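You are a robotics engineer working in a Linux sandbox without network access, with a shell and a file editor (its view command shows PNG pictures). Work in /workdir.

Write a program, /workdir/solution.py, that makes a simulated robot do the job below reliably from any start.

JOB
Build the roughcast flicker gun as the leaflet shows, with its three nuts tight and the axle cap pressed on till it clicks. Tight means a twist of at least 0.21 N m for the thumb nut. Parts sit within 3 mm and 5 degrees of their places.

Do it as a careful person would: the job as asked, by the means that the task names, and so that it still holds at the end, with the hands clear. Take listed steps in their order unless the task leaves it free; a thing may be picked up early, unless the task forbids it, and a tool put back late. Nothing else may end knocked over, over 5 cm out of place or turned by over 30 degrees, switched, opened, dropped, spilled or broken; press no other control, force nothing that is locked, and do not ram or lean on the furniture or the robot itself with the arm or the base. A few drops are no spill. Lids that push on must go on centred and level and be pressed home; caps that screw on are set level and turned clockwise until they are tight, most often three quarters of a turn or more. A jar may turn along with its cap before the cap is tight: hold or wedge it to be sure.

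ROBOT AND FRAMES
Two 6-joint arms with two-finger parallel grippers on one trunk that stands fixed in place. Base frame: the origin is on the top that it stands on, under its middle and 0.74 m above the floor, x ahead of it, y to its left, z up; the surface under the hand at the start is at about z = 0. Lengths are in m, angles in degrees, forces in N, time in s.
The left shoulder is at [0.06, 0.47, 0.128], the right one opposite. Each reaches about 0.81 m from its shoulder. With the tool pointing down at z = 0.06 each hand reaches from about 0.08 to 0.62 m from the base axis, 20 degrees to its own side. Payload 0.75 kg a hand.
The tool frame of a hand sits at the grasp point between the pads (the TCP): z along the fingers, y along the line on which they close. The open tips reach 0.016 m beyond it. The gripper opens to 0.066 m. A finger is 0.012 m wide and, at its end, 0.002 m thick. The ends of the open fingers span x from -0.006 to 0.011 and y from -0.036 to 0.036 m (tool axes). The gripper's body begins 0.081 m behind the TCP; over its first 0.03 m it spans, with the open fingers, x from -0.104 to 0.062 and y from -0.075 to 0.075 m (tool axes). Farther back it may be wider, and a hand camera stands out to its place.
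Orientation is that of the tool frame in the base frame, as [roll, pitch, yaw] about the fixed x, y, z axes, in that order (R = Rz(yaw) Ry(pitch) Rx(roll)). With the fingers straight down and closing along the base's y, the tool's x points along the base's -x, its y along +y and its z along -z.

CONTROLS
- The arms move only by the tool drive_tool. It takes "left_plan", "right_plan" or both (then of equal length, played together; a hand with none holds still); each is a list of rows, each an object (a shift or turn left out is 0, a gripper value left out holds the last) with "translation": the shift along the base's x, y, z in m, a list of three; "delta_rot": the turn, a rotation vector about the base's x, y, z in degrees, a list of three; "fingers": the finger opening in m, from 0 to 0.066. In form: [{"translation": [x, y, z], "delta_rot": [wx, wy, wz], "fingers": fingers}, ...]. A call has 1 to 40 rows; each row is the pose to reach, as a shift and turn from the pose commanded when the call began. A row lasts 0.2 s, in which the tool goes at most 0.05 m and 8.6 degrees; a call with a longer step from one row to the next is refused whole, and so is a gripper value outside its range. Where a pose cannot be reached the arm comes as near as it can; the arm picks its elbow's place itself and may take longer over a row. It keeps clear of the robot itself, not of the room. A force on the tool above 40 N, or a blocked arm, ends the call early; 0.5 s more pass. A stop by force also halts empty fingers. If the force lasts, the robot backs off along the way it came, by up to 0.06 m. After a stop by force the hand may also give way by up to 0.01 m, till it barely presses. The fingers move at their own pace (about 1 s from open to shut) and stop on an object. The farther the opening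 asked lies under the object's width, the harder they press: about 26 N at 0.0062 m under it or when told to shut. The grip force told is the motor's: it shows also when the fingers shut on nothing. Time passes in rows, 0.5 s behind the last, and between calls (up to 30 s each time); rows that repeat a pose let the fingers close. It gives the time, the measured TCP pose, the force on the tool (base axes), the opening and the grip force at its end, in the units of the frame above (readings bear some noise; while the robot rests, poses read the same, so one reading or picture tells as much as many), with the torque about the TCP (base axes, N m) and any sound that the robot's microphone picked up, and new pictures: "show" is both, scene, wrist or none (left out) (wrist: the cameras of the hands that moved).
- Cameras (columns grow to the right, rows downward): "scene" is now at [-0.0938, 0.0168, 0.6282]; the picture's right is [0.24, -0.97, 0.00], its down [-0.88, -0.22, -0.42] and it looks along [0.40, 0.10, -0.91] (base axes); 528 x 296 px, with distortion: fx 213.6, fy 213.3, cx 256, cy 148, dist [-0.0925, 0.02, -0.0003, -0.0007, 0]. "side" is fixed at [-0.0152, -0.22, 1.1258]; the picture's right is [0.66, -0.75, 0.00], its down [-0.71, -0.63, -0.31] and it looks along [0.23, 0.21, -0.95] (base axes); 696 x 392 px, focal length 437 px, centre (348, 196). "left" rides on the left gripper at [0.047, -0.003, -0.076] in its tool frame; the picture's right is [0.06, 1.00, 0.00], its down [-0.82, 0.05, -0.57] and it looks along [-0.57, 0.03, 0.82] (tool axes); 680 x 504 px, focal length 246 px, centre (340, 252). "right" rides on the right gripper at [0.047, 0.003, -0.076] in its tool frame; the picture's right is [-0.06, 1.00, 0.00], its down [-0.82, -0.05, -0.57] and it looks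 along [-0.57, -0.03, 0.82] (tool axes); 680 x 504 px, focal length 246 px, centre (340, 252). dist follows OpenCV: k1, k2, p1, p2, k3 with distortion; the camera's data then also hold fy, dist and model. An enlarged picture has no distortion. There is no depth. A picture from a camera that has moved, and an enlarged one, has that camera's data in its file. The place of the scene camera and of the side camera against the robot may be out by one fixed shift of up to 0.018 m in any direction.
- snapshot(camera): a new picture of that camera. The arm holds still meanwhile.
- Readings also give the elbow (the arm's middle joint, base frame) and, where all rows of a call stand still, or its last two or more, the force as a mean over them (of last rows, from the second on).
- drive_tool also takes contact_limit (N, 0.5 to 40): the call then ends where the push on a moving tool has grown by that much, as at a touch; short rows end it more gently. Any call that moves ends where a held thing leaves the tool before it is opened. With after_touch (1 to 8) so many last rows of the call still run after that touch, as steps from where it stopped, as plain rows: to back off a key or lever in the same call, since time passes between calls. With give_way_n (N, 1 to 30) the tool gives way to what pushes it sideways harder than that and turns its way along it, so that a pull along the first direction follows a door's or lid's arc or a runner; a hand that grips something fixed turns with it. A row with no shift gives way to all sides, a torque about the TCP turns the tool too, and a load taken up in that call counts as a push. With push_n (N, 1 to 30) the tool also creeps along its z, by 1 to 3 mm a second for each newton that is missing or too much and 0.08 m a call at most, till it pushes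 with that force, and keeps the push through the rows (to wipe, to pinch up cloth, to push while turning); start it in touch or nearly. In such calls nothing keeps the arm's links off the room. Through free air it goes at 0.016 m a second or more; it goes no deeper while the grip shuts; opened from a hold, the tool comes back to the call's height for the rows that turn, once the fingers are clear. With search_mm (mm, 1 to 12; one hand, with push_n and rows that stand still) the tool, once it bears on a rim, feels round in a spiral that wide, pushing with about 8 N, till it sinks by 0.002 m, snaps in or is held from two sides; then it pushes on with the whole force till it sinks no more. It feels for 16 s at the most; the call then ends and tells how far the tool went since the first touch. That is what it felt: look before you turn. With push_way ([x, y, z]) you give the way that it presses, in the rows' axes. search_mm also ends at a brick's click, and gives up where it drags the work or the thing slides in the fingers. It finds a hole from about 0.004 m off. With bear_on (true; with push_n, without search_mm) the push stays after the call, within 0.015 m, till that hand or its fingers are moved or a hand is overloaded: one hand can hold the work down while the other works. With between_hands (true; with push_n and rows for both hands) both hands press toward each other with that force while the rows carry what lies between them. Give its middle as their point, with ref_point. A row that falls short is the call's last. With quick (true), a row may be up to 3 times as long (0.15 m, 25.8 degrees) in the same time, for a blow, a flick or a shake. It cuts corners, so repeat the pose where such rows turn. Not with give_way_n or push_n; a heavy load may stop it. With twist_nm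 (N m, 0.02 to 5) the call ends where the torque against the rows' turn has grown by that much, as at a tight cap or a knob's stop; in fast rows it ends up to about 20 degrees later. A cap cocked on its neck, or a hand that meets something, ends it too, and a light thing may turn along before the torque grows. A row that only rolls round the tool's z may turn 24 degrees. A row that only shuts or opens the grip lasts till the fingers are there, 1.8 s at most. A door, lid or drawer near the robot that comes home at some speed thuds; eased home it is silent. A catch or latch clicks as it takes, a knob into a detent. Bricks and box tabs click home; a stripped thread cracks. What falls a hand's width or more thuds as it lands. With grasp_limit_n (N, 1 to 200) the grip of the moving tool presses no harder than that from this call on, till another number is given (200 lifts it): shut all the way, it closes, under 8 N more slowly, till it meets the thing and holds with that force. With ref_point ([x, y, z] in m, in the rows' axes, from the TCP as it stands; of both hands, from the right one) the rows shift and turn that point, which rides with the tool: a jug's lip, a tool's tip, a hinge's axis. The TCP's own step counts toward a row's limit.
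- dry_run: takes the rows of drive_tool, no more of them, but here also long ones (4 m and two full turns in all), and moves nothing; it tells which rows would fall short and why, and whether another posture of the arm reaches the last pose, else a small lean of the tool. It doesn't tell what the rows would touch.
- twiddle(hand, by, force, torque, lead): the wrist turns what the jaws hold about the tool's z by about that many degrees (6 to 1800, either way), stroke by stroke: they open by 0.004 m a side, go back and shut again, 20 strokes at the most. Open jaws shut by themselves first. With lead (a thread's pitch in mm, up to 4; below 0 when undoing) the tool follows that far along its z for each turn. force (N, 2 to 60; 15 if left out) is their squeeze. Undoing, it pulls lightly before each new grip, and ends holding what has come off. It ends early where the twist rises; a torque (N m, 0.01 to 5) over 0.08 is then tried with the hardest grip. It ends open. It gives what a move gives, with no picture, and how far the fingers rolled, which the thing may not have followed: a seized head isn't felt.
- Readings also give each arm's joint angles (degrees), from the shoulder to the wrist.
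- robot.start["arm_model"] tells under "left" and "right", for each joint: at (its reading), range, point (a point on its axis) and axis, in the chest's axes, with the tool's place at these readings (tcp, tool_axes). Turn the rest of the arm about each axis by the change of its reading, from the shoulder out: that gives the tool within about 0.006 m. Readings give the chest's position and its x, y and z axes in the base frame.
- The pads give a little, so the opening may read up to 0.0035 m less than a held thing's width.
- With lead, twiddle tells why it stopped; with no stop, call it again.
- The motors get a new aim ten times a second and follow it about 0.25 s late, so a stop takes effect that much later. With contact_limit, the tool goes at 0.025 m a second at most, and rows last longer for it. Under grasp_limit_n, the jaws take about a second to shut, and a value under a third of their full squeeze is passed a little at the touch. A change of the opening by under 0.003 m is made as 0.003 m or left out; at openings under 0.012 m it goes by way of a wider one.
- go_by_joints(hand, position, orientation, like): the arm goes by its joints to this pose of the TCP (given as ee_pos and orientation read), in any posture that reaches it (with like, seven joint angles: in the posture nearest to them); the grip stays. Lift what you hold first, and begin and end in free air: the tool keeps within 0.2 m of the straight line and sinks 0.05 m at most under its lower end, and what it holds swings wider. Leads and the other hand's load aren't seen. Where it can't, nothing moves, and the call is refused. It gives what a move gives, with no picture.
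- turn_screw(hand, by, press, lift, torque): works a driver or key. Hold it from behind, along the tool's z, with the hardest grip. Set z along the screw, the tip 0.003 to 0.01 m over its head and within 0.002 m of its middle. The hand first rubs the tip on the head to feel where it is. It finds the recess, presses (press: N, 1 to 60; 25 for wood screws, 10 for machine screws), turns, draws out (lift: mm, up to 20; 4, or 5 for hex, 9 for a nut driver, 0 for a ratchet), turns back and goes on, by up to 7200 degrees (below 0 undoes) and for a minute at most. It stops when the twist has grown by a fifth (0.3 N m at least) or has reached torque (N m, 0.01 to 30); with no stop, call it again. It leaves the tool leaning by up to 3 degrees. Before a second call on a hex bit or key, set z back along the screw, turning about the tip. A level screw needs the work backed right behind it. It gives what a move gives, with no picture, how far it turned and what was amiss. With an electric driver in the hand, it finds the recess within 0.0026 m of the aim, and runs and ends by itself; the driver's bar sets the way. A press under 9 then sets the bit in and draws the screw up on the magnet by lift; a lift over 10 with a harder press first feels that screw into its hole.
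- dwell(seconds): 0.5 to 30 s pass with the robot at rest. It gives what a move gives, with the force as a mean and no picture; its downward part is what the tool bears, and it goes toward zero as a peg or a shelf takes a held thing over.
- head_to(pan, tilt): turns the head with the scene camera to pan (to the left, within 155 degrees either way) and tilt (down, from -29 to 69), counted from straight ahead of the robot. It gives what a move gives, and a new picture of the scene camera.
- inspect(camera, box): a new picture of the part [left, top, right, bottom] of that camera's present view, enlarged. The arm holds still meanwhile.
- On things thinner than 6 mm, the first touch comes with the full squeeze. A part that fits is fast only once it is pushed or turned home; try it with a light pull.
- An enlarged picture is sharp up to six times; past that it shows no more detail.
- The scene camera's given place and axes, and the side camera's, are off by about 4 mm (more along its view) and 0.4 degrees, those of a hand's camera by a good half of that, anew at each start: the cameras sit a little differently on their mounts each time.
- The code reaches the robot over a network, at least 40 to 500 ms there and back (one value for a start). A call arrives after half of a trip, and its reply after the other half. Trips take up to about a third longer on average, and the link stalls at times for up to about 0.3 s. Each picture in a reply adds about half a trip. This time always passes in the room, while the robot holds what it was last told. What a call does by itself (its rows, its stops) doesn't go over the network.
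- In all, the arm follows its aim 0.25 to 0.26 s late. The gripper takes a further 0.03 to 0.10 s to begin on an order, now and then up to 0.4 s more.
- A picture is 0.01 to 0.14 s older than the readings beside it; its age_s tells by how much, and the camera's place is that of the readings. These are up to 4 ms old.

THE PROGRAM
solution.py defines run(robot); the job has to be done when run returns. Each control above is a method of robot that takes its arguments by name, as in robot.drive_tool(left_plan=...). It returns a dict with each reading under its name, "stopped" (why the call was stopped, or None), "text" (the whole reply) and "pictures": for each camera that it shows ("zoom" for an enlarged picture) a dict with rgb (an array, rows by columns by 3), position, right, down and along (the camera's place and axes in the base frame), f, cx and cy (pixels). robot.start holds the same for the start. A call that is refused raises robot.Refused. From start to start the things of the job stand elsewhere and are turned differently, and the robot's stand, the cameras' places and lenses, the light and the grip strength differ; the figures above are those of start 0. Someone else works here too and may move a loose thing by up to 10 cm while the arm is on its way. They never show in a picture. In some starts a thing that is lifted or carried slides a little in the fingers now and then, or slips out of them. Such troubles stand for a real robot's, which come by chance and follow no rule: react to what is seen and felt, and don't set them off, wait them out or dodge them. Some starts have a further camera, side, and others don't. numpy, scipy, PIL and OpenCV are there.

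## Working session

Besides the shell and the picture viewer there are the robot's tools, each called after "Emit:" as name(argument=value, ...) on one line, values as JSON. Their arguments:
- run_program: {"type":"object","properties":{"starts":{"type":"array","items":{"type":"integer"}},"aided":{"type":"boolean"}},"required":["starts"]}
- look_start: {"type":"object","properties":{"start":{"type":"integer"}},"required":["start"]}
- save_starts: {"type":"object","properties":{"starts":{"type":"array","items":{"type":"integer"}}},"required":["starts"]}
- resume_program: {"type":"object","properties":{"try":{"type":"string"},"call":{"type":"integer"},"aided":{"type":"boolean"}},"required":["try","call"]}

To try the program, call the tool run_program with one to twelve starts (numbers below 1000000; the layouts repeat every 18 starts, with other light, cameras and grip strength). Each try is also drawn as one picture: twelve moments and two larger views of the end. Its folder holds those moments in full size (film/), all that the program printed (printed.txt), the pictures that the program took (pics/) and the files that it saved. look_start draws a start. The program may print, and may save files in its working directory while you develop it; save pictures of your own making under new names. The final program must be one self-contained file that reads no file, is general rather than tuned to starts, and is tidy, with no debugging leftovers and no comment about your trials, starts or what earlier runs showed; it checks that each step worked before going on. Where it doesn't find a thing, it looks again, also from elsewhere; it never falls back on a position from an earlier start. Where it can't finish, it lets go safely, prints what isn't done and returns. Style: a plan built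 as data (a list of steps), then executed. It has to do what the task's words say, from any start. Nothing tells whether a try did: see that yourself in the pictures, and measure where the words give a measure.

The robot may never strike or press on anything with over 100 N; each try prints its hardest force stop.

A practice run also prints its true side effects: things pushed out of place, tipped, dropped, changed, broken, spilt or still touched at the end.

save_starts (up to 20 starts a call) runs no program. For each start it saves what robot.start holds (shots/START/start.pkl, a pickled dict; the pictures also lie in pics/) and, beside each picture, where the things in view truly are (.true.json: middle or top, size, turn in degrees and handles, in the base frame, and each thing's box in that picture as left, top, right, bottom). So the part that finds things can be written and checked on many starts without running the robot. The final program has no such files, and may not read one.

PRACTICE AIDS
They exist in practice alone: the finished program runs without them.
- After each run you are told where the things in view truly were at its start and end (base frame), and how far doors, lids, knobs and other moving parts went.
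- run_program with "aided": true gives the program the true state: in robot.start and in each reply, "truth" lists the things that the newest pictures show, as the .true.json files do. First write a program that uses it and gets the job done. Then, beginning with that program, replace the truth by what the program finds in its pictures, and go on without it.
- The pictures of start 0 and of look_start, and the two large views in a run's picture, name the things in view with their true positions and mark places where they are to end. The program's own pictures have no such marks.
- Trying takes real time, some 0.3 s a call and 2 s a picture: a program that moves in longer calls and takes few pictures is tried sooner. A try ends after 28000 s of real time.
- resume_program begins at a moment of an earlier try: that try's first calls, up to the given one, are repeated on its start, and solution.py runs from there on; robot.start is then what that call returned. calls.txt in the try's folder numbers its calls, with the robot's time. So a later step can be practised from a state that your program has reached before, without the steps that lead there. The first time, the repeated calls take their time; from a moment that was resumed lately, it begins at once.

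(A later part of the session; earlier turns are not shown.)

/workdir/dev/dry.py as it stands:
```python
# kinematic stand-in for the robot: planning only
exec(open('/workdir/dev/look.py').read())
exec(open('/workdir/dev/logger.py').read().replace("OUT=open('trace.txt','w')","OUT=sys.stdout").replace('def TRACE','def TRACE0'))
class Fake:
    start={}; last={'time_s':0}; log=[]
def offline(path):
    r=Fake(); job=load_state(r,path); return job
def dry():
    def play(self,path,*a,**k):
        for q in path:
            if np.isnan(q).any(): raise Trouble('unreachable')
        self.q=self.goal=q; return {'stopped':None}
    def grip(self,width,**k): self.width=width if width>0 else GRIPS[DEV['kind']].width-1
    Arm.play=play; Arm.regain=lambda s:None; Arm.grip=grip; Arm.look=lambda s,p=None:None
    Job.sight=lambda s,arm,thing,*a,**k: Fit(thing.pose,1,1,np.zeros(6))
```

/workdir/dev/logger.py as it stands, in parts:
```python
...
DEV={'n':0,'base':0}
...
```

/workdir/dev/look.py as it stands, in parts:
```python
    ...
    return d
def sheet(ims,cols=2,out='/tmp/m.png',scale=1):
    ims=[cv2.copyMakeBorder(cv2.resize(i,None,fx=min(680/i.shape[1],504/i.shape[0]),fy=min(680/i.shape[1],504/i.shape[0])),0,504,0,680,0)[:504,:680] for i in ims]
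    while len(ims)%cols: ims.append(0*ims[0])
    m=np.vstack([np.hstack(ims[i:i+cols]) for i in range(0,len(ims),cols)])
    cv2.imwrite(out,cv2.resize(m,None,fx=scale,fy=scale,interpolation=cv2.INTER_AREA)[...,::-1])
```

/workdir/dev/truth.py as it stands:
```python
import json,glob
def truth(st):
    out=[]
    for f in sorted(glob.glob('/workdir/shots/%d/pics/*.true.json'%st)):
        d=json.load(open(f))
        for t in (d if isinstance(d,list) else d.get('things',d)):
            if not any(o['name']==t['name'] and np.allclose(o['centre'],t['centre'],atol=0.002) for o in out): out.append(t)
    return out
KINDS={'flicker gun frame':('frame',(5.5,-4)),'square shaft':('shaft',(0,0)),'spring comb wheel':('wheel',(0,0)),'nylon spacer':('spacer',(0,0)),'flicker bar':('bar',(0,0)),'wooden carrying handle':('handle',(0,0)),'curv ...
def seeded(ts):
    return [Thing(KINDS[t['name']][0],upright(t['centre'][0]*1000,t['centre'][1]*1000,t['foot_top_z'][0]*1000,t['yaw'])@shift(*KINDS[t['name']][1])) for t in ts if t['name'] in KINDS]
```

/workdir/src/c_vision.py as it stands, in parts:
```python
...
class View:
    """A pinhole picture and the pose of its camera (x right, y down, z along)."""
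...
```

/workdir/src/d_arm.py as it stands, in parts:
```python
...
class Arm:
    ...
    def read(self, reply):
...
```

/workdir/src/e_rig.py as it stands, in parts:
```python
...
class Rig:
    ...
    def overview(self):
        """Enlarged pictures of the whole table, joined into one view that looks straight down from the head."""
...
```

Emit:
run_program(starts=[18,19,20,21,22,24,26,27,28,29,30,31], aided=true)

```text
start 18: the program ran to its end; ended at 95 s after 66 calls; force stops 0; side effects: none; picture: runs/027_start18/film.png
truly, at the start (base frame, m): flicker gun frame middle [0.3, 0.055, 0.085], turned -80.0 degrees; square shaft middle [0.265, 0.46, 0.092], turned -90.0 degrees; spring comb wheel middle [0.014, 0.123, 0.009], turned -3.0 degrees; nylon spacer middle [0.026, -0.197, 0.006], turned 177.0 degrees; spring comb wheel middle [0.18, 0.32, 0.009], turned -14.0 degrees; nylon spacer middle [0.353, -0.371, 0.006], turned 126.0 degrees; spring comb wheel middle [0.115, -0.074, 0.009], turned 174.0 degrees; nylon spacer middle [0.609, -0.384, 0.006], turned 81.0 degrees; spring comb wheel middle [0.219, -0.25, 0.009], turned -98.0 degrees; flicker bar middle [0.33, 0.46, 0.07], turned -90.0 degrees; wooden carrying handle middle [0.378, 0.436, 0.07], turned 104.0 degrees; curved hood middle [0.379, -0.23, 0.056], turned -90.0 degrees; upper side plate middle [0.38, 0.294, 0.013], turned -94.0 degrees; crank middle [0.439, 0.008, 0.025], turned -86.0 degrees; thumb nut middle [0.146, 0.095, 0.007], turned 65.0 degrees; thumb nut middle [0.236, -0.146, 0.007], turned -145.0 degrees
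truly, at the end (base frame, m): flicker gun frame middle [0.3, 0.055, 0.085], turned -80.0 degrees; square shaft middle [0.265, 0.46, 0.092], turned -90.0 degrees; spring comb wheel middle [0.014, 0.123, 0.009], turned -3.0 degrees; nylon spacer middle [0.026, -0.197, 0.006], turned 177.0 degrees; spring comb wheel middle [0.18, 0.32, 0.009], turned -14.0 degrees; nylon spacer middle [0.353, -0.371, 0.006], turned 126.0 degrees; spring comb wheel middle [0.115, -0.074, 0.009], turned 174.0 degrees; nylon spacer middle [0.609, -0.384, 0.006], turned 81.0 degrees; spring comb wheel middle [0.219, -0.25, 0.009], turned -98.0 degrees; flicker bar middle [0.33, 0.46, 0.07], turned -90.0 degrees; wooden carrying handle middle [0.378, 0.436, 0.07], turned 104.0 degrees; curved hood middle [0.379, -0.23, 0.056], turned -90.0 degrees; upper side plate middle [0.38, 0.294, 0.013], turned -94.0 degrees; crank middle [0.439, 0.008, 0.025], turned -86.0 degrees; thumb nut middle [0.146, 0.095, 0.007], turned 65.0 degrees; thumb nut middle [0.236, -0.146, 0.007], turned -145.0 degrees
wall 56 cpu 10 calls 66

start 19: the program ran to its end; ended at 111 s after 66 calls; force stops 0; side effects: none; picture: runs/027_start19/film.png
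truly, at the start (base frame, m): flicker gun frame middle [0.363, 0.04, 0.085], turned -88.0 degrees; square shaft middle [0.315, 0.46, 0.092], turned -90.0 degrees; spring comb wheel middle [0.258, 0.217, 0.009], turned -96.0 degrees; nylon spacer middle [0.124, -0.203, 0.006], turned 155.0 degrees; spring comb wheel middle [0.246, 0.35, 0.009], turned 165.0 degrees; nylon spacer middle [0.429, -0.234, 0.006], turned 82.0 degrees; spring comb wheel middle [0.185, -0.096, 0.009], turned -103.0 degrees; nylon spacer middle [0.39, -0.335, 0.006], turned -120.0 degrees; spring comb wheel middle [0.257, -0.243, 0.009], turned 72.0 degrees; flicker bar middle [0.38, 0.46, 0.07], turned -90.0 degrees; wooden carrying handle middle [0.356, 0.526, 0.056], turned 104.0 degrees; curved hood middle [0.543, -0.376, 0.056], turned -94.0 degrees; upper side plate middle [0.423, 0.304, 0.013], turned -90.0 degrees; crank middle [0.489, 0.078, 0.025], turned -93.0 degrees; thumb nut middle [0.151, 0.197, 0.007], turned -74.0 degrees; thumb nut middle [0.221, 0.07, 0.007], turned 148.0 degrees
truly, at the end (base frame, m): flicker gun frame middle [0.363, 0.04, 0.085], turned -88.0 degrees; square shaft middle [0.315, 0.46, 0.092], turned -90.0 degrees; spring comb wheel middle [0.258, 0.217, 0.009], turned -96.0 degrees; nylon spacer middle [0.124, -0.203, 0.006], turned 155.0 degrees; spring comb wheel middle [0.246, 0.35, 0.009], turned 165.0 degrees; nylon spacer middle [0.429, -0.234, 0.006], turned 82.0 degrees; spring comb wheel middle [0.185, -0.096, 0.009], turned -103.0 degrees; nylon spacer middle [0.39, -0.335, 0.006], turned -120.0 degrees; spring comb wheel middle [0.257, -0.243, 0.009], turned 72.0 degrees; flicker bar middle [0.38, 0.46, 0.07], turned -90.0 degrees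; wooden carrying handle middle [0.356, 0.526, 0.056], turned 104.0 degrees; curved hood middle [0.543, -0.376, 0.056], turned -94.0 degrees; upper side plate middle [0.423, 0.304, 0.013], turned -90.0 degrees; crank middle [0.489, 0.078, 0.025], turned -93.0 degrees; thumb nut middle [0.151, 0.197, 0.007], turned -74.0 degrees; thumb nut middle [0.221, 0.07, 0.007], turned 148.0 degrees
wall 63 cpu 10 calls 66

start 20: the program ran to its end; ended at 101 s after 66 calls; force stops 0; side effects: none; picture: runs/027_start20/film.png
truly, at the start (base frame, m): flicker gun frame middle [0.342, 0.035, 0.085], turned -88.0 degrees; square shaft middle [0.315, 0.46, 0.092], turned -90.0 degrees; spring comb wheel middle [0.318, 0.218, 0.009], turned -99.0 degrees; nylon spacer middle [0.101, -0.015, 0.006], turned 160.0 degrees; spring comb wheel middle [0.184, 0.29, 0.009], turned -104.0 degrees; nylon spacer middle [0.072, -0.26, 0.006], turned 67.0 degrees; spring comb wheel middle [0.244, -0.142, 0.009], turned -93.0 degrees; nylon spacer middle [0.47, -0.435, 0.006], turned -68.0 degrees; spring comb wheel middle [0.268, -0.323, 0.009], turned -88.0 degrees; flicker bar middle [0.38, 0.46, 0.07], turned -90.0 degrees; wooden carrying handle middle [0.427, 0.54, 0.056], turned -144.0 degrees; curved hood middle [0.423, -0.281, 0.056], turned -84.0 degrees; upper side plate middle [0.558, 0.365, 0.013], turned -105.0 degrees; crank middle [0.481, 0.072, 0.025], turned -83.0 degrees; thumb nut middle [0.112, 0.144, 0.007], turned 163.0 degrees; thumb nut middle [0.12, 0.085, 0.007], turned 92.0 degrees
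truly, at the end (base frame, m): flicker gun frame middle [0.342, 0.035, 0.085], turned -88.0 degrees; square shaft middle [0.315, 0.46, 0.092], turned -90.0 degrees; spring comb wheel middle [0.318, 0.218, 0.009], turned -99.0 degrees; nylon spacer middle [0.101, -0.015, 0.006], turned 160.0 degrees; spring comb wheel middle [0.184, 0.29, 0.009], turned -104.0 degrees; nylon spacer middle [0.072, -0.26, 0.006], turned 67.0 degrees; spring comb wheel middle [0.244, -0.142, 0.009], turned -93.0 degrees; nylon spacer middle [0.47, -0.435, 0.006], turned -68.0 degrees; spring comb wheel middle [0.268, -0.323, 0.009], turned -88.0 degrees; flicker bar middle [0.38, 0.46, 0.07], turned -90.0 degrees; wooden carrying handle middle [0.427, 0.54, 0.056], turned -144.0 degrees; curved hood middle [0.423, -0.281, 0.056], turned -84.0 degrees; upper side plate middle [0.558, 0.365, 0.013], turned -105.0 degrees; crank middle [0.481, 0.072, 0.025], turned -83.0 degrees; thumb nut middle [0.112, 0.144, 0.007], turned 163.0 degrees; thumb nut middle [0.12, 0.085, 0.007], turned 92.0 degrees
wall 62 cpu 11 calls 66

start 21: the program ran to its end; ended at 107 s after 66 calls; force stops 0; side effects: none; picture: runs/027_start21/film.png
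truly, at the start (base frame, m): flicker gun frame middle [0.342, 0.025, 0.085], turned -85.0 degrees; square shaft middle [0.315, 0.46, 0.092], turned -90.0 degrees; spring comb wheel middle [0.258, 0.214, 0.009], turned -94.0 degrees; nylon spacer middle [0.131, -0.364, 0.006], turned -49.0 degrees; spring comb wheel middle [0.226, 0.354, 0.009], turned -82.0 degrees; nylon spacer middle [0.291, -0.444, 0.006], turned -7.0 degrees; spring comb wheel middle [0.157, -0.123, 0.009], turned -13.0 degrees; nylon spacer middle [0.569, -0.319, 0.006], turned -82.0 degrees; spring comb wheel middle [0.174, -0.258, 0.009], turned 95.0 degrees; flicker bar middle [0.38, 0.46, 0.07], turned -90.0 degrees; wooden carrying handle middle [0.373, 0.503, 0.056], turned -58.0 degrees; curved hood middle [0.398, -0.268, 0.056], turned 76.0 degrees; upper side plate middle [0.439, 0.29, 0.013], turned -90.0 degrees; crank middle [0.492, 0.026, 0.025], turned -98.0 degrees; thumb nut middle [0.173, 0.082, 0.007], turned -8.0 degrees; thumb nut middle [0.163, 0.176, 0.007], turned 97.0 degrees
truly, at the end (base frame, m): flicker gun frame middle [0.342, 0.025, 0.085], turned -85.0 degrees; square shaft middle [0.315, 0.46, 0.092], turned -90.0 degrees; spring comb wheel middle [0.258, 0.214, 0.009], turned -94.0 degrees; nylon spacer middle [0.131, -0.364, 0.006], turned -49.0 degrees; spring comb wheel middle [0.226, 0.354, 0.009], turned -82.0 degrees; nylon spacer middle [0.291, -0.444, 0.006], turned -7.0 degrees; spring comb wheel middle [0.157, -0.123, 0.009], turned -13.0 degrees; nylon spacer middle [0.569, -0.319, 0.006], turned -82.0 degrees; spring comb wheel middle [0.174, -0.258, 0.009], turned 95.0 degrees; flicker bar middle [0.38, 0.46, 0.07], turned -90.0 degrees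; wooden carrying handle middle [0.373, 0.503, 0.056], turned -58.0 degrees; curved hood middle [0.398, -0.268, 0.056], turned 76.0 degrees; upper side plate middle [0.439, 0.29, 0.013], turned -90.0 degrees; crank middle [0.492, 0.026, 0.025], turned -98.0 degrees; thumb nut middle [0.173, 0.082, 0.007], turned -8.0 degrees; thumb nut middle [0.163, 0.176, 0.007], turned 97.0 degrees
wall 61 cpu 10 calls 66

start 22: the program ran to its end; ended at 109 s after 66 calls; force stops 0; side effects: none; picture: runs/027_start22/film.png
truly, at the start (base frame, m): flicker gun frame middle [0.343, 0.041, 0.085], turned -93.0 degrees; square shaft middle [0.315, 0.46, 0.092], turned -90.0 degrees; spring comb wheel middle [0.265, 0.22, 0.009], turned -90.0 degrees; nylon spacer middle [0.284, -0.311, 0.006], turned -5.0 degrees; spring comb wheel middle [0.204, 0.359, 0.009], turned -31.0 degrees; nylon spacer middle [0.429, -0.371, 0.006], turned 31.0 degrees; spring comb wheel middle [0.245, -0.151, 0.009], turned -87.0 degrees; nylon spacer middle [0.603, -0.287, 0.006], turned -96.0 degrees; spring comb wheel middle [0.172, -0.273, 0.009], turned 86.0 degrees; flicker bar middle [0.38, 0.46, 0.07], turned -90.0 degrees; wooden carrying handle middle [0.573, 0.292, 0.056], turned 170.0 degrees; curved hood middle [0.425, -0.237, 0.056], turned -86.0 degrees; upper side plate middle [0.439, 0.29, 0.013], turned -90.0 degrees; crank middle [0.485, -0.055, 0.025], turned -95.0 degrees; thumb nut middle [0.176, 0.094, 0.007], turned 0.0 degrees; thumb nut middle [0.155, 0.037, 0.007], turned -144.0 degrees
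truly, at the end (base frame, m): flicker gun frame middle [0.343, 0.041, 0.085], turned -93.0 degrees; square shaft middle [0.315, 0.46, 0.092], turned -90.0 degrees; spring comb wheel middle [0.265, 0.22, 0.009], turned -90.0 degrees; nylon spacer middle [0.284, -0.311, 0.006], turned -5.0 degrees; spring comb wheel middle [0.204, 0.359, 0.009], turned -31.0 degrees; nylon spacer middle [0.429, -0.371, 0.006], turned 31.0 degrees; spring comb wheel middle [0.245, -0.151, 0.009], turned -87.0 degrees; nylon spacer middle [0.603, -0.287, 0.006], turned -96.0 degrees; spring comb wheel middle [0.172, -0.273, 0.009], turned 86.0 degrees; flicker bar middle [0.38, 0.46, 0.07], turned -90.0 degrees; wooden carrying handle middle [0.573, 0.292, 0.056], turned 170.0 degrees; curved hood middle [0.425, -0.237, 0.056], turned -86.0 degrees; upper side plate middle [0.439, 0.29, 0.013], turned -90.0 degrees; crank middle [0.485, -0.055, 0.025], turned -95.0 degrees; thumb nut middle [0.176, 0.094, 0.007], turned 0.0 degrees; thumb nut middle [0.155, 0.037, 0.007], turned -144.0 degrees
wall 61 cpu 10 calls 66

start 24: the program ran to its end; ended at 95 s after 70 calls; force stops 0; side effects: none; picture: runs/027_start24/film.png
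truly, at the start (base frame, m): flicker gun frame middle [0.335, 0.044, 0.085], turned -82.0 degrees; square shaft middle [0.315, 0.46, 0.092], turned -90.0 degrees; spring comb wheel middle [0.213, 0.225, 0.009], turned -88.0 degrees; nylon spacer middle [0.181, -0.328, 0.006], turned -60.0 degrees; spring comb wheel middle [0.217, 0.382, 0.009], turned -160.0 degrees; nylon spacer middle [0.397, -0.383, 0.006], turned -135.0 degrees; spring comb wheel middle [0.086, -0.111, 0.009], turned -4.0 degrees; nylon spacer middle [0.156, -0.222, 0.006], turned -100.0 degrees; spring comb wheel middle [0.589, -0.323, 0.009], turned 98.0 degrees; flicker bar middle [0.38, 0.46, 0.07], turned -90.0 degrees; wooden carrying handle middle [0.259, 0.511, 0.056], turned 160.0 degrees; curved hood middle [0.357, -0.211, 0.056], turned 179.0 degrees; upper side plate middle [0.439, 0.291, 0.013], turned -90.0 degrees; crank middle [0.496, 0.0, 0.025], turned -85.0 degrees; thumb nut middle [0.077, 0.022, 0.007], turned 4.0 degrees; thumb nut middle [0.19, 0.082, 0.007], turned 126.0 degrees
truly, at the end (base frame, m): flicker gun frame middle [0.335, 0.044, 0.085], turned -82.0 degrees; square shaft middle [0.315, 0.46, 0.092], turned -90.0 degrees; spring comb wheel middle [0.213, 0.225, 0.009], turned -88.0 degrees; nylon spacer middle [0.181, -0.328, 0.006], turned -60.0 degrees; spring comb wheel middle [0.217, 0.382, 0.009], turned -160.0 degrees; nylon spacer middle [0.397, -0.383, 0.006], turned -135.0 degrees; spring comb wheel middle [0.086, -0.111, 0.009], turned -4.0 degrees; nylon spacer middle [0.156, -0.222, 0.006], turned -100.0 degrees; spring comb wheel middle [0.589, -0.323, 0.009], turned 98.0 degrees; flicker bar middle [0.38, 0.46, 0.07], turned -90.0 degrees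; wooden carrying handle middle [0.259, 0.511, 0.056], turned 160.0 degrees; curved hood middle [0.357, -0.211, 0.056], turned 179.0 degrees; upper side plate middle [0.439, 0.291, 0.013], turned -90.0 degrees; crank middle [0.496, 0.0, 0.025], turned -85.0 degrees; thumb nut middle [0.077, 0.022, 0.007], turned 4.0 degrees; thumb nut middle [0.19, 0.082, 0.007], turned 126.0 degrees
wall 62 cpu 10 calls 70

start 26: the program ran to its end; ended at 104 s after 71 calls; force stops 0; side effects: none; picture: runs/027_start26/film.png
truly, at the start (base frame, m): flicker gun frame middle [0.36, 0.033, 0.085], turned -93.0 degrees; square shaft middle [0.315, 0.46, 0.092], turned -90.0 degrees; spring comb wheel middle [0.228, 0.222, 0.009], turned -77.0 degrees; nylon spacer middle [0.208, -0.239, 0.006], turned -77.0 degrees; spring comb wheel middle [0.08, 0.317, 0.009], turned -158.0 degrees; nylon spacer middle [0.103, -0.358, 0.006], turned 162.0 degrees; spring comb wheel middle [0.273, -0.141, 0.009], turned -86.0 degrees; nylon spacer middle [0.302, -0.295, 0.006], turned -91.0 degrees; spring comb wheel middle [0.094, -0.245, 0.009], turned -168.0 degrees; flicker bar middle [0.38, 0.46, 0.07], turned -90.0 degrees; wooden carrying handle middle [0.304, 0.551, 0.056], turned -102.0 degrees; curved hood middle [0.432, -0.204, 0.056], turned -88.0 degrees; upper side plate middle [0.429, 0.289, 0.013], turned -88.0 degrees; crank middle [0.498, 0.06, 0.025], turned -92.0 degrees; thumb nut middle [0.082, -0.115, 0.007], turned -46.0 degrees; thumb nut middle [0.122, 0.059, 0.007], turned 115.0 degrees
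truly, at the end (base frame, m): flicker gun frame middle [0.36, 0.033, 0.085], turned -93.0 degrees; square shaft middle [0.315, 0.46, 0.092], turned -90.0 degrees; spring comb wheel middle [0.228, 0.222, 0.009], turned -77.0 degrees; nylon spacer middle [0.208, -0.239, 0.006], turned -77.0 degrees; spring comb wheel middle [0.08, 0.317, 0.009], turned -158.0 degrees; nylon spacer middle [0.103, -0.358, 0.006], turned 162.0 degrees; spring comb wheel middle [0.273, -0.141, 0.009], turned -86.0 degrees; nylon spacer middle [0.302, -0.295, 0.006], turned -91.0 degrees; spring comb wheel middle [0.094, -0.245, 0.009], turned -168.0 degrees; flicker bar middle [0.38, 0.46, 0.07], turned -90.0 degrees; wooden carrying handle middle [0.304, 0.551, 0.056], turned -102.0 degrees; curved hood middle [0.432, -0.204, 0.056], turned -88.0 degrees; upper side plate middle [0.429, 0.289, 0.013], turned -88.0 degrees; crank middle [0.498, 0.06, 0.025], turned -92.0 degrees; thumb nut middle [0.082, -0.115, 0.007], turned -46.0 degrees; thumb nut middle [0.122, 0.059, 0.007], turned 115.0 degrees
wall 63 cpu 11 calls 71

start 27: the program ran to its end; ended at 112 s after 71 calls; force stops 0; side effects: none; picture: runs/027_start27/film.png
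truly, at the start (base frame, m): flicker gun frame middle [0.345, 0.144, 0.085], turned -85.0 degrees; square shaft middle [0.315, 0.56, 0.092], turned -90.0 degrees; spring comb wheel middle [0.258, 0.332, 0.009], turned -92.0 degrees; nylon spacer middle [0.433, -0.265, 0.006], turned -2.0 degrees; spring comb wheel middle [0.258, 0.465, 0.009], turned -93.0 degrees; nylon spacer middle [0.605, -0.253, 0.006], turned 57.0 degrees; spring comb wheel middle [0.149, 0.064, 0.009], turned -94.0 degrees; nylon spacer middle [0.172, -0.121, 0.006], turned -101.0 degrees; spring comb wheel middle [0.164, -0.289, 0.009], turned 73.0 degrees; flicker bar middle [0.38, 0.56, 0.07], turned -90.0 degrees; wooden carrying handle middle [0.285, 0.635, 0.056], turned -37.0 degrees; curved hood middle [0.429, -0.13, 0.056], turned -90.0 degrees; upper side plate middle [0.431, 0.408, 0.013], turned -90.0 degrees; crank middle [0.489, 0.045, 0.025], turned -83.0 degrees; thumb nut middle [0.117, 0.261, 0.007], turned -132.0 degrees; thumb nut middle [0.262, -0.08, 0.007], turned -136.0 degrees
truly, at the end (base frame, m): flicker gun frame middle [0.345, 0.144, 0.085], turned -85.0 degrees; square shaft middle [0.315, 0.56, 0.092], turned -90.0 degrees; spring comb wheel middle [0.258, 0.332, 0.009], turned -92.0 degrees; nylon spacer middle [0.433, -0.265, 0.006], turned -2.0 degrees; spring comb wheel middle [0.258, 0.465, 0.009], turned -93.0 degrees; nylon spacer middle [0.605, -0.253, 0.006], turned 57.0 degrees; spring comb wheel middle [0.149, 0.064, 0.009], turned -94.0 degrees; nylon spacer middle [0.172, -0.121, 0.006], turned -101.0 degrees; spring comb wheel middle [0.164, -0.289, 0.009], turned 73.0 degrees; flicker bar middle [0.38, 0.56, 0.07], turned -90.0 degrees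; wooden carrying handle middle [0.285, 0.635, 0.056], turned -37.0 degrees; curved hood middle [0.429, -0.13, 0.056], turned -90.0 degrees; upper side plate middle [0.431, 0.408, 0.013], turned -90.0 degrees; crank middle [0.489, 0.045, 0.025], turned -83.0 degrees; thumb nut middle [0.117, 0.261, 0.007], turned -132.0 degrees; thumb nut middle [0.262, -0.08, 0.007], turned -136.0 degrees
wall 67 cpu 12 calls 71

start 28: the program ran to its end; ended at 105 s after 70 calls; force stops 0; side effects: none; picture: runs/027_start28/film.png
truly, at the start (base frame, m): flicker gun frame middle [0.311, 0.033, 0.085], turned -86.0 degrees; square shaft middle [0.315, 0.46, 0.092], turned -90.0 degrees; spring comb wheel middle [0.226, 0.223, 0.009], turned -95.0 degrees; nylon spacer middle [0.108, -0.222, 0.006], turned 8.0 degrees; spring comb wheel middle [0.183, 0.358, 0.009], turned 103.0 degrees; nylon spacer middle [0.149, -0.106, 0.006], turned 123.0 degrees; spring comb wheel middle [0.266, -0.161, 0.009], turned -90.0 degrees; nylon spacer middle [0.353, -0.478, 0.006], turned -54.0 degrees; spring comb wheel middle [0.243, -0.338, 0.009], turned -165.0 degrees; flicker bar middle [0.38, 0.46, 0.07], turned -90.0 degrees; wooden carrying handle middle [0.382, 0.519, 0.056], turned 67.0 degrees; curved hood middle [0.431, -0.21, 0.056], turned -88.0 degrees; upper side plate middle [0.607, 0.36, 0.013], turned -180.0 degrees; crank middle [0.457, 0.196, 0.025], turned -21.0 degrees; thumb nut middle [0.177, -0.021, 0.007], turned 141.0 degrees; thumb nut middle [0.15, 0.107, 0.007], turned -137.0 degrees
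truly, at the end (base frame, m): flicker gun frame middle [0.311, 0.033, 0.085], turned -86.0 degrees; square shaft middle [0.315, 0.46, 0.092], turned -90.0 degrees; spring comb wheel middle [0.226, 0.223, 0.009], turned -95.0 degrees; nylon spacer middle [0.108, -0.222, 0.006], turned 8.0 degrees; spring comb wheel middle [0.183, 0.358, 0.009], turned 103.0 degrees; nylon spacer middle [0.149, -0.106, 0.006], turned 123.0 degrees; spring comb wheel middle [0.266, -0.161, 0.009], turned -90.0 degrees; nylon spacer middle [0.353, -0.478, 0.006], turned -54.0 degrees; spring comb wheel middle [0.243, -0.338, 0.009], turned -165.0 degrees; flicker bar middle [0.38, 0.46, 0.07], turned -90.0 degrees; wooden carrying handle middle [0.382, 0.519, 0.056], turned 67.0 degrees; curved hood middle [0.431, -0.21, 0.056], turned -88.0 degrees; upper side plate middle [0.607, 0.36, 0.013], turned -180.0 degrees; crank middle [0.457, 0.196, 0.025], turned -21.0 degrees; thumb nut middle [0.177, -0.021, 0.007], turned 141.0 degrees; thumb nut middle [0.15, 0.107, 0.007], turned -137.0 degrees
wall 63 cpu 11 calls 70

start 29: the program ran to its end; ended at 100 s after 66 calls; force stops 0; side effects: none; picture: runs/027_start29/film.png
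truly, at the start (base frame, m): flicker gun frame middle [0.317, 0.138, 0.085], turned -86.0 degrees; square shaft middle [0.315, 0.56, 0.092], turned -90.0 degrees; spring comb wheel middle [0.256, 0.314, 0.009], turned -89.0 degrees; nylon spacer middle [0.245, -0.26, 0.006], turned -143.0 degrees; spring comb wheel middle [0.263, 0.443, 0.009], turned -84.0 degrees; nylon spacer middle [0.186, -0.321, 0.006], turned 161.0 degrees; spring comb wheel middle [0.128, 0.02, 0.009], turned 97.0 degrees; nylon spacer middle [0.44, -0.059, 0.006], turned 77.0 degrees; spring comb wheel middle [0.245, -0.152, 0.009], turned -52.0 degrees; flicker bar middle [0.38, 0.56, 0.07], turned -90.0 degrees; wooden carrying handle middle [0.322, 0.646, 0.056], turned -37.0 degrees; curved hood middle [0.49, -0.287, 0.056], turned -33.0 degrees; upper side plate middle [0.428, 0.384, 0.013], turned -91.0 degrees; crank middle [0.49, 0.15, 0.025], turned -94.0 degrees; thumb nut middle [0.178, 0.207, 0.007], turned -103.0 degrees; thumb nut middle [0.06, 0.313, 0.007], turned 87.0 degrees
truly, at the end (base frame, m): flicker gun frame middle [0.317, 0.138, 0.085], turned -86.0 degrees; square shaft middle [0.315, 0.56, 0.092], turned -90.0 degrees; spring comb wheel middle [0.256, 0.314, 0.009], turned -89.0 degrees; nylon spacer middle [0.245, -0.26, 0.006], turned -143.0 degrees; spring comb wheel middle [0.263, 0.443, 0.009], turned -84.0 degrees; nylon spacer middle [0.186, -0.321, 0.006], turned 161.0 degrees; spring comb wheel middle [0.128, 0.02, 0.009], turned 97.0 degrees; nylon spacer middle [0.44, -0.059, 0.006], turned 77.0 degrees; spring comb wheel middle [0.245, -0.152, 0.009], turned -52.0 degrees; flicker bar middle [0.38, 0.56, 0.07], turned -90.0 degrees; wooden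 carrying handle middle [0.322, 0.646, 0.056], turned -37.0 degrees; curved hood middle [0.49, -0.287, 0.056], turned -33.0 degrees; upper side plate middle [0.428, 0.384, 0.013], turned -91.0 degrees; crank middle [0.49, 0.15, 0.025], turned -94.0 degrees; thumb nut middle [0.178, 0.207, 0.007], turned -103.0 degrees; thumb nut middle [0.06, 0.313, 0.007], turned 87.0 degrees
wall 60 cpu 11 calls 66

start 30: the program ran to its end; ended at 96 s after 71 calls; force stops 0; side effects: none; picture: runs/027_start30/film.png
truly, at the start (base frame, m): flicker gun frame middle [0.319, 0.144, 0.085], turned -97.0 degrees; square shaft middle [0.315, 0.56, 0.092], turned -90.0 degrees; spring comb wheel middle [0.265, 0.32, 0.009], turned -90.0 degrees; nylon spacer middle [0.463, -0.229, 0.006], turned -23.0 degrees; spring comb wheel middle [0.248, 0.457, 0.009], turned -90.0 degrees; nylon spacer middle [0.29, -0.251, 0.006], turned -108.0 degrees; spring comb wheel middle [0.249, -0.047, 0.009], turned -86.0 degrees; nylon spacer middle [0.215, -0.28, 0.006], turned 101.0 degrees; spring comb wheel middle [0.191, -0.181, 0.009], turned -108.0 degrees; flicker bar middle [0.38, 0.56, 0.07], turned -90.0 degrees; wooden carrying handle middle [0.236, 0.559, 0.056], turned 120.0 degrees; curved hood middle [0.42, -0.105, 0.056], turned -84.0 degrees; upper side plate middle [0.426, 0.374, 0.013], turned -93.0 degrees; crank middle [0.473, 0.092, 0.025], turned -80.0 degrees; thumb nut middle [0.122, 0.089, 0.007], turned 20.0 degrees; thumb nut middle [0.148, -0.037, 0.007], turned 73.0 degrees
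truly, at the end (base frame, m): flicker gun frame middle [0.319, 0.144, 0.085], turned -97.0 degrees; square shaft middle [0.315, 0.56, 0.092], turned -90.0 degrees; spring comb wheel middle [0.265, 0.32, 0.009], turned -90.0 degrees; nylon spacer middle [0.463, -0.229, 0.006], turned -23.0 degrees; spring comb wheel middle [0.248, 0.457, 0.009], turned -90.0 degrees; nylon spacer middle [0.29, -0.251, 0.006], turned -108.0 degrees; spring comb wheel middle [0.249, -0.047, 0.009], turned -86.0 degrees; nylon spacer middle [0.215, -0.28, 0.006], turned 101.0 degrees; spring comb wheel middle [0.191, -0.181, 0.009], turned -108.0 degrees; flicker bar middle [0.38, 0.56, 0.07], turned -90.0 degrees; wooden carrying handle middle [0.236, 0.559, 0.056], turned 120.0 degrees; curved hood middle [0.42, -0.105, 0.056], turned -84.0 degrees; upper side plate middle [0.426, 0.374, 0.013], turned -93.0 degrees; crank middle [0.473, 0.092, 0.025], turned -80.0 degrees; thumb nut middle [0.122, 0.089, 0.007], turned 20.0 degrees; thumb nut middle [0.148, -0.037, 0.007], turned 73.0 degrees
wall 61 cpu 11 calls 71

start 31: the program ran to its end; ended at 124 s after 70 calls; force stops 0; side effects: none; picture: runs/027_start31/film.png
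truly, at the start (base frame, m): flicker gun frame middle [0.372, 0.039, 0.085], turned -83.0 degrees; square shaft middle [0.315, 0.46, 0.092], turned -90.0 degrees; spring comb wheel middle [0.265, 0.22, 0.009], turned -90.0 degrees; nylon spacer middle [0.425, -0.336, 0.006], turned -157.0 degrees; spring comb wheel middle [0.144, 0.31, 0.009], turned 93.0 degrees; nylon spacer middle [0.283, -0.45, 0.006], turned 89.0 degrees; spring comb wheel middle [0.254, -0.165, 0.009], turned -97.0 degrees; nylon spacer middle [0.395, -0.448, 0.006], turned 103.0 degrees; spring comb wheel middle [0.143, -0.313, 0.009], turned 176.0 degrees; flicker bar middle [0.38, 0.46, 0.07], turned -90.0 degrees; wooden carrying handle middle [0.471, 0.542, 0.029], turned -2.0 degrees; curved hood middle [0.429, -0.206, 0.056], turned -87.0 degrees; upper side plate middle [0.424, 0.296, 0.013], turned -92.0 degrees; crank middle [0.584, 0.277, 0.025], turned 142.0 degrees; thumb nut middle [0.229, 0.036, 0.007], turned -89.0 degrees; thumb nut middle [0.141, 0.011, 0.007], turned 33.0 degrees
truly, at the end (base frame, m): flicker gun frame middle [0.372, 0.039, 0.085], turned -83.0 degrees; square shaft middle [0.315, 0.46, 0.092], turned -90.0 degrees; spring comb wheel middle [0.265, 0.22, 0.009], turned -90.0 degrees; nylon spacer middle [0.425, -0.336, 0.006], turned -157.0 degrees; spring comb wheel middle [0.144, 0.31, 0.009], turned 93.0 degrees; nylon spacer middle [0.283, -0.45, 0.006], turned 89.0 degrees; spring comb wheel middle [0.254, -0.165, 0.009], turned -97.0 degrees; nylon spacer middle [0.395, -0.448, 0.006], turned 103.0 degrees; spring comb wheel middle [0.143, -0.313, 0.009], turned 176.0 degrees; flicker bar middle [0.38, 0.46, 0.07], turned -90.0 degrees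; wooden carrying handle middle [0.471, 0.542, 0.029], turned -2.0 degrees; curved hood middle [0.429, -0.206, 0.056], turned -87.0 degrees; upper side plate middle [0.424, 0.296, 0.013], turned -92.0 degrees; crank middle [0.584, 0.277, 0.025], turned 142.0 degrees; thumb nut middle [0.229, 0.036, 0.007], turned -89.0 degrees; thumb nut middle [0.141, 0.011, 0.007], turned 33.0 degrees
wall 63 cpu 11 calls 70
```

Emit:
run_program(starts=[32,33,34,35], aided=true)

```text
start 32: the program ran to its end; ended at 127 s after 71 calls; force stops 0; side effects: none; picture: runs/028_start32/film.png
truly, at the start (base frame, m): flicker gun frame middle [0.354, 0.034, 0.085], turned -92.0 degrees; square shaft middle [0.315, 0.46, 0.092], turned -90.0 degrees; spring comb wheel middle [0.272, 0.214, 0.009], turned -83.0 degrees; nylon spacer middle [0.413, -0.371, 0.006], turned 134.0 degrees; spring comb wheel middle [0.137, 0.195, 0.009], turned 96.0 degrees; nylon spacer middle [0.335, -0.336, 0.006], turned -168.0 degrees; spring comb wheel middle [0.265, -0.139, 0.009], turned -93.0 degrees; nylon spacer middle [0.485, -0.468, 0.006], turned -172.0 degrees; spring comb wheel middle [0.142, -0.293, 0.009], turned 130.0 degrees; flicker bar middle [0.38, 0.46, 0.07], turned -90.0 degrees; wooden carrying handle middle [0.478, 0.449, 0.07], turned 80.0 degrees; curved hood middle [0.423, -0.195, 0.056], turned -87.0 degrees; upper side plate middle [0.439, 0.29, 0.013], turned -90.0 degrees; crank middle [0.491, 0.049, 0.025], turned -89.0 degrees; thumb nut middle [0.189, -0.05, 0.007], turned -9.0 degrees; thumb nut middle [0.284, 0.331, 0.007], turned 108.0 degrees
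truly, at the end (base frame, m): flicker gun frame middle [0.354, 0.034, 0.085], turned -92.0 degrees; square shaft middle [0.315, 0.46, 0.092], turned -90.0 degrees; spring comb wheel middle [0.272, 0.214, 0.009], turned -83.0 degrees; nylon spacer middle [0.413, -0.371, 0.006], turned 134.0 degrees; spring comb wheel middle [0.137, 0.195, 0.009], turned 96.0 degrees; nylon spacer middle [0.335, -0.336, 0.006], turned -168.0 degrees; spring comb wheel middle [0.265, -0.139, 0.009], turned -93.0 degrees; nylon spacer middle [0.485, -0.468, 0.006], turned -172.0 degrees; spring comb wheel middle [0.142, -0.293, 0.009], turned 130.0 degrees; flicker bar middle [0.38, 0.46, 0.07], turned -90.0 degrees; wooden carrying handle middle [0.478, 0.449, 0.07], turned 80.0 degrees; curved hood middle [0.423, -0.195, 0.056], turned -87.0 degrees; upper side plate middle [0.439, 0.29, 0.013], turned -90.0 degrees; crank middle [0.491, 0.049, 0.025], turned -89.0 degrees; thumb nut middle [0.189, -0.05, 0.007], turned -9.0 degrees; thumb nut middle [0.284, 0.331, 0.007], turned 108.0 degrees
wall 52 cpu 9 calls 71

start 33: the program ran to its end; ended at 121 s after 71 calls; force stops 0; side effects: none; picture: runs/028_start33/film.png
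truly, at the start (base frame, m): flicker gun frame middle [0.341, 0.043, 0.085], turned -84.0 degrees; square shaft middle [0.315, 0.46, 0.092], turned -90.0 degrees; spring comb wheel middle [0.262, 0.242, 0.009], turned -91.0 degrees; nylon spacer middle [0.47, -0.399, 0.006], turned -111.0 degrees; spring comb wheel middle [0.065, 0.315, 0.009], turned 92.0 degrees; nylon spacer middle [0.148, -0.144, 0.006], turned 126.0 degrees; spring comb wheel middle [0.254, -0.14, 0.009], turned -82.0 degrees; nylon spacer middle [0.098, -0.275, 0.006], turned 105.0 degrees; spring comb wheel middle [0.316, -0.457, 0.009], turned -5.0 degrees; flicker bar middle [0.38, 0.46, 0.07], turned -90.0 degrees; wooden carrying handle middle [0.563, 0.36, 0.056], turned -178.0 degrees; curved hood middle [0.426, -0.259, 0.056], turned -97.0 degrees; upper side plate middle [0.423, 0.281, 0.013], turned -91.0 degrees; crank middle [0.485, -0.007, 0.025], turned -90.0 degrees; thumb nut middle [0.192, 0.085, 0.007], turned -107.0 degrees; thumb nut middle [0.166, 0.218, 0.007], turned 22.0 degrees
truly, at the end (base frame, m): flicker gun frame middle [0.341, 0.043, 0.085], turned -84.0 degrees; square shaft middle [0.315, 0.46, 0.092], turned -90.0 degrees; spring comb wheel middle [0.262, 0.242, 0.009], turned -91.0 degrees; nylon spacer middle [0.47, -0.399, 0.006], turned -111.0 degrees; spring comb wheel middle [0.065, 0.315, 0.009], turned 92.0 degrees; nylon spacer middle [0.148, -0.144, 0.006], turned 126.0 degrees; spring comb wheel middle [0.254, -0.14, 0.009], turned -82.0 degrees; nylon spacer middle [0.098, -0.275, 0.006], turned 105.0 degrees; spring comb wheel middle [0.316, -0.457, 0.009], turned -5.0 degrees; flicker bar middle [0.38, 0.46, 0.07], turned -90.0 degrees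; wooden carrying handle middle [0.563, 0.36, 0.056], turned -178.0 degrees; curved hood middle [0.426, -0.259, 0.056], turned -97.0 degrees; upper side plate middle [0.423, 0.281, 0.013], turned -91.0 degrees; crank middle [0.485, -0.007, 0.025], turned -90.0 degrees; thumb nut middle [0.192, 0.085, 0.007], turned -107.0 degrees; thumb nut middle [0.166, 0.218, 0.007], turned 22.0 degrees
wall 53 cpu 10 calls 71

start 34: the program ran to its end; ended at 105 s after 71 calls; force stops 0; side effects: none; picture: runs/028_start34/film.png
truly, at the start (base frame, m): flicker gun frame middle [0.337, 0.031, 0.085], turned -91.0 degrees; square shaft middle [0.315, 0.46, 0.092], turned -90.0 degrees; spring comb wheel middle [0.101, 0.137, 0.009], turned 18.0 degrees; nylon spacer middle [0.3, -0.174, 0.006], turned -85.0 degrees; spring comb wheel middle [0.257, 0.29, 0.009], turned 82.0 degrees; nylon spacer middle [0.433, -0.274, 0.006], turned 94.0 degrees; spring comb wheel middle [0.119, -0.147, 0.009], turned 9.0 degrees; nylon spacer middle [0.233, -0.111, 0.006], turned -21.0 degrees; spring comb wheel middle [0.288, -0.315, 0.009], turned 128.0 degrees; flicker bar middle [0.38, 0.46, 0.07], turned -90.0 degrees; wooden carrying handle middle [0.531, 0.483, 0.056], turned 34.0 degrees; curved hood middle [0.563, -0.359, 0.056], turned 87.0 degrees; upper side plate middle [0.439, 0.29, 0.013], turned -90.0 degrees; crank middle [0.468, -0.057, 0.025], turned -101.0 degrees; thumb nut middle [0.356, -0.137, 0.007], turned 117.0 degrees; thumb nut middle [0.161, -0.01, 0.007], turned 43.0 degrees
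truly, at the end (base frame, m): flicker gun frame middle [0.337, 0.031, 0.085], turned -91.0 degrees; square shaft middle [0.315, 0.46, 0.092], turned -90.0 degrees; spring comb wheel middle [0.101, 0.137, 0.009], turned 18.0 degrees; nylon spacer middle [0.3, -0.174, 0.006], turned -85.0 degrees; spring comb wheel middle [0.257, 0.29, 0.009], turned 82.0 degrees; nylon spacer middle [0.433, -0.274, 0.006], turned 94.0 degrees; spring comb wheel middle [0.119, -0.147, 0.009], turned 9.0 degrees; nylon spacer middle [0.233, -0.111, 0.006], turned -21.0 degrees; spring comb wheel middle [0.288, -0.315, 0.009], turned 128.0 degrees; flicker bar middle [0.38, 0.46, 0.07], turned -90.0 degrees; wooden carrying handle middle [0.531, 0.483, 0.056], turned 34.0 degrees; curved hood middle [0.563, -0.359, 0.056], turned 87.0 degrees; upper side plate middle [0.439, 0.29, 0.013], turned -90.0 degrees; crank middle [0.468, -0.057, 0.025], turned -101.0 degrees; thumb nut middle [0.356, -0.137, 0.007], turned 117.0 degrees; thumb nut middle [0.161, -0.01, 0.007], turned 43.0 degrees
wall 48 cpu 10 calls 71

start 35: the program ran to its end; ended at 123 s after 66 calls; force stops 0; side effects: none; picture: runs/028_start35/film.png
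truly, at the start (base frame, m): flicker gun frame middle [0.34, 0.039, 0.085], turned -93.0 degrees; square shaft middle [0.315, 0.46, 0.092], turned -90.0 degrees; spring comb wheel middle [0.262, 0.257, 0.009], turned -91.0 degrees; nylon spacer middle [0.191, -0.186, 0.006], turned -14.0 degrees; spring comb wheel middle [0.215, 0.454, 0.009], turned -163.0 degrees; nylon spacer middle [0.168, -0.381, 0.006], turned 103.0 degrees; spring comb wheel middle [0.292, -0.138, 0.009], turned -98.0 degrees; nylon spacer middle [0.398, -0.151, 0.006], turned 125.0 degrees; spring comb wheel middle [0.265, -0.27, 0.009], turned -90.0 degrees; flicker bar middle [0.38, 0.46, 0.07], turned -90.0 degrees; wooden carrying handle middle [0.341, 0.534, 0.056], turned -57.0 degrees; curved hood middle [0.538, -0.419, 0.056], turned -106.0 degrees; upper side plate middle [0.433, 0.284, 0.013], turned -92.0 degrees; crank middle [0.478, 0.076, 0.025], turned -98.0 degrees; thumb nut middle [0.111, 0.025, 0.007], turned -159.0 degrees; thumb nut middle [0.142, 0.187, 0.007], turned -18.0 degrees
truly, at the end (base frame, m): flicker gun frame middle [0.34, 0.039, 0.085], turned -93.0 degrees; square shaft middle [0.315, 0.46, 0.092], turned -90.0 degrees; spring comb wheel middle [0.262, 0.257, 0.009], turned -91.0 degrees; nylon spacer middle [0.191, -0.186, 0.006], turned -14.0 degrees; spring comb wheel middle [0.215, 0.454, 0.009], turned -163.0 degrees; nylon spacer middle [0.168, -0.381, 0.006], turned 103.0 degrees; spring comb wheel middle [0.292, -0.138, 0.009], turned -98.0 degrees; nylon spacer middle [0.398, -0.151, 0.006], turned 125.0 degrees; spring comb wheel middle [0.265, -0.27, 0.009], turned -90.0 degrees; flicker bar middle [0.38, 0.46, 0.07], turned -90.0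 degrees; wooden carrying handle middle [0.341, 0.534, 0.056], turned -57.0 degrees; curved hood middle [0.538, -0.419, 0.056], turned -106.0 degrees; upper side plate middle [0.433, 0.284, 0.013], turned -92.0 degrees; crank middle [0.478, 0.076, 0.025], turned -98.0 degrees; thumb nut middle [0.111, 0.025, 0.007], turned -159.0 degrees; thumb nut middle [0.142, 0.187, 0.007], turned -18.0 degrees
wall 51 cpu 9 calls 66
```

```bash
cd /workdir && cat > dev/sets.py <<'E'
# the 18 calibrated overviews (starts 18..35)
exec(open('/workdir/dev/dry.py').read())
exec(open('/workdir/dev/truth.py').read())
def folder(st): return sorted(os.path.dirname(p) for p in glob.glob('/workdir/runs/*_start%d/state_cal.pkl'%st))[-1]
def scene(st):
    job=offline(folder(st)+'/state_cal.pkl'); e=DEV['extra']
    o=View(np.ascontiguousarray(cv2.imread(folder(st)+'/overview.png')[...,::-1]),*e['o'])
    return job,o,e['truth']
E
cat > /tmp/t2.py <<'E'
exec(open('/workdir/dev/sets.py').read())
ims=[]
for st in range(18,36):
    job,o,ts=scene(st); im=cv2.resize(o.rgb,None,fx=0.36,fy=0.36,interpolation=cv2.INTER_AREA); cv2.putText(im,str(st),(5,20),0,0.7,(255,255,0),2); ims.append(im)
print(set(t['name'] for t in ts))
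cv2.imwrite('/tmp/m.png',np.vstack([np.hstack(ims[i:i+3]) for i in range(0,18,3)])[...,::-1])
E
python3 /tmp/t2.py
```

```text
{'nylon spacer', 'square shaft', 'flicker gun frame', 'crank', 'upper side plate', 'thumb nut', 'spring comb wheel', 'wooden carrying handle', 'flicker bar', 'curved hood'}
```

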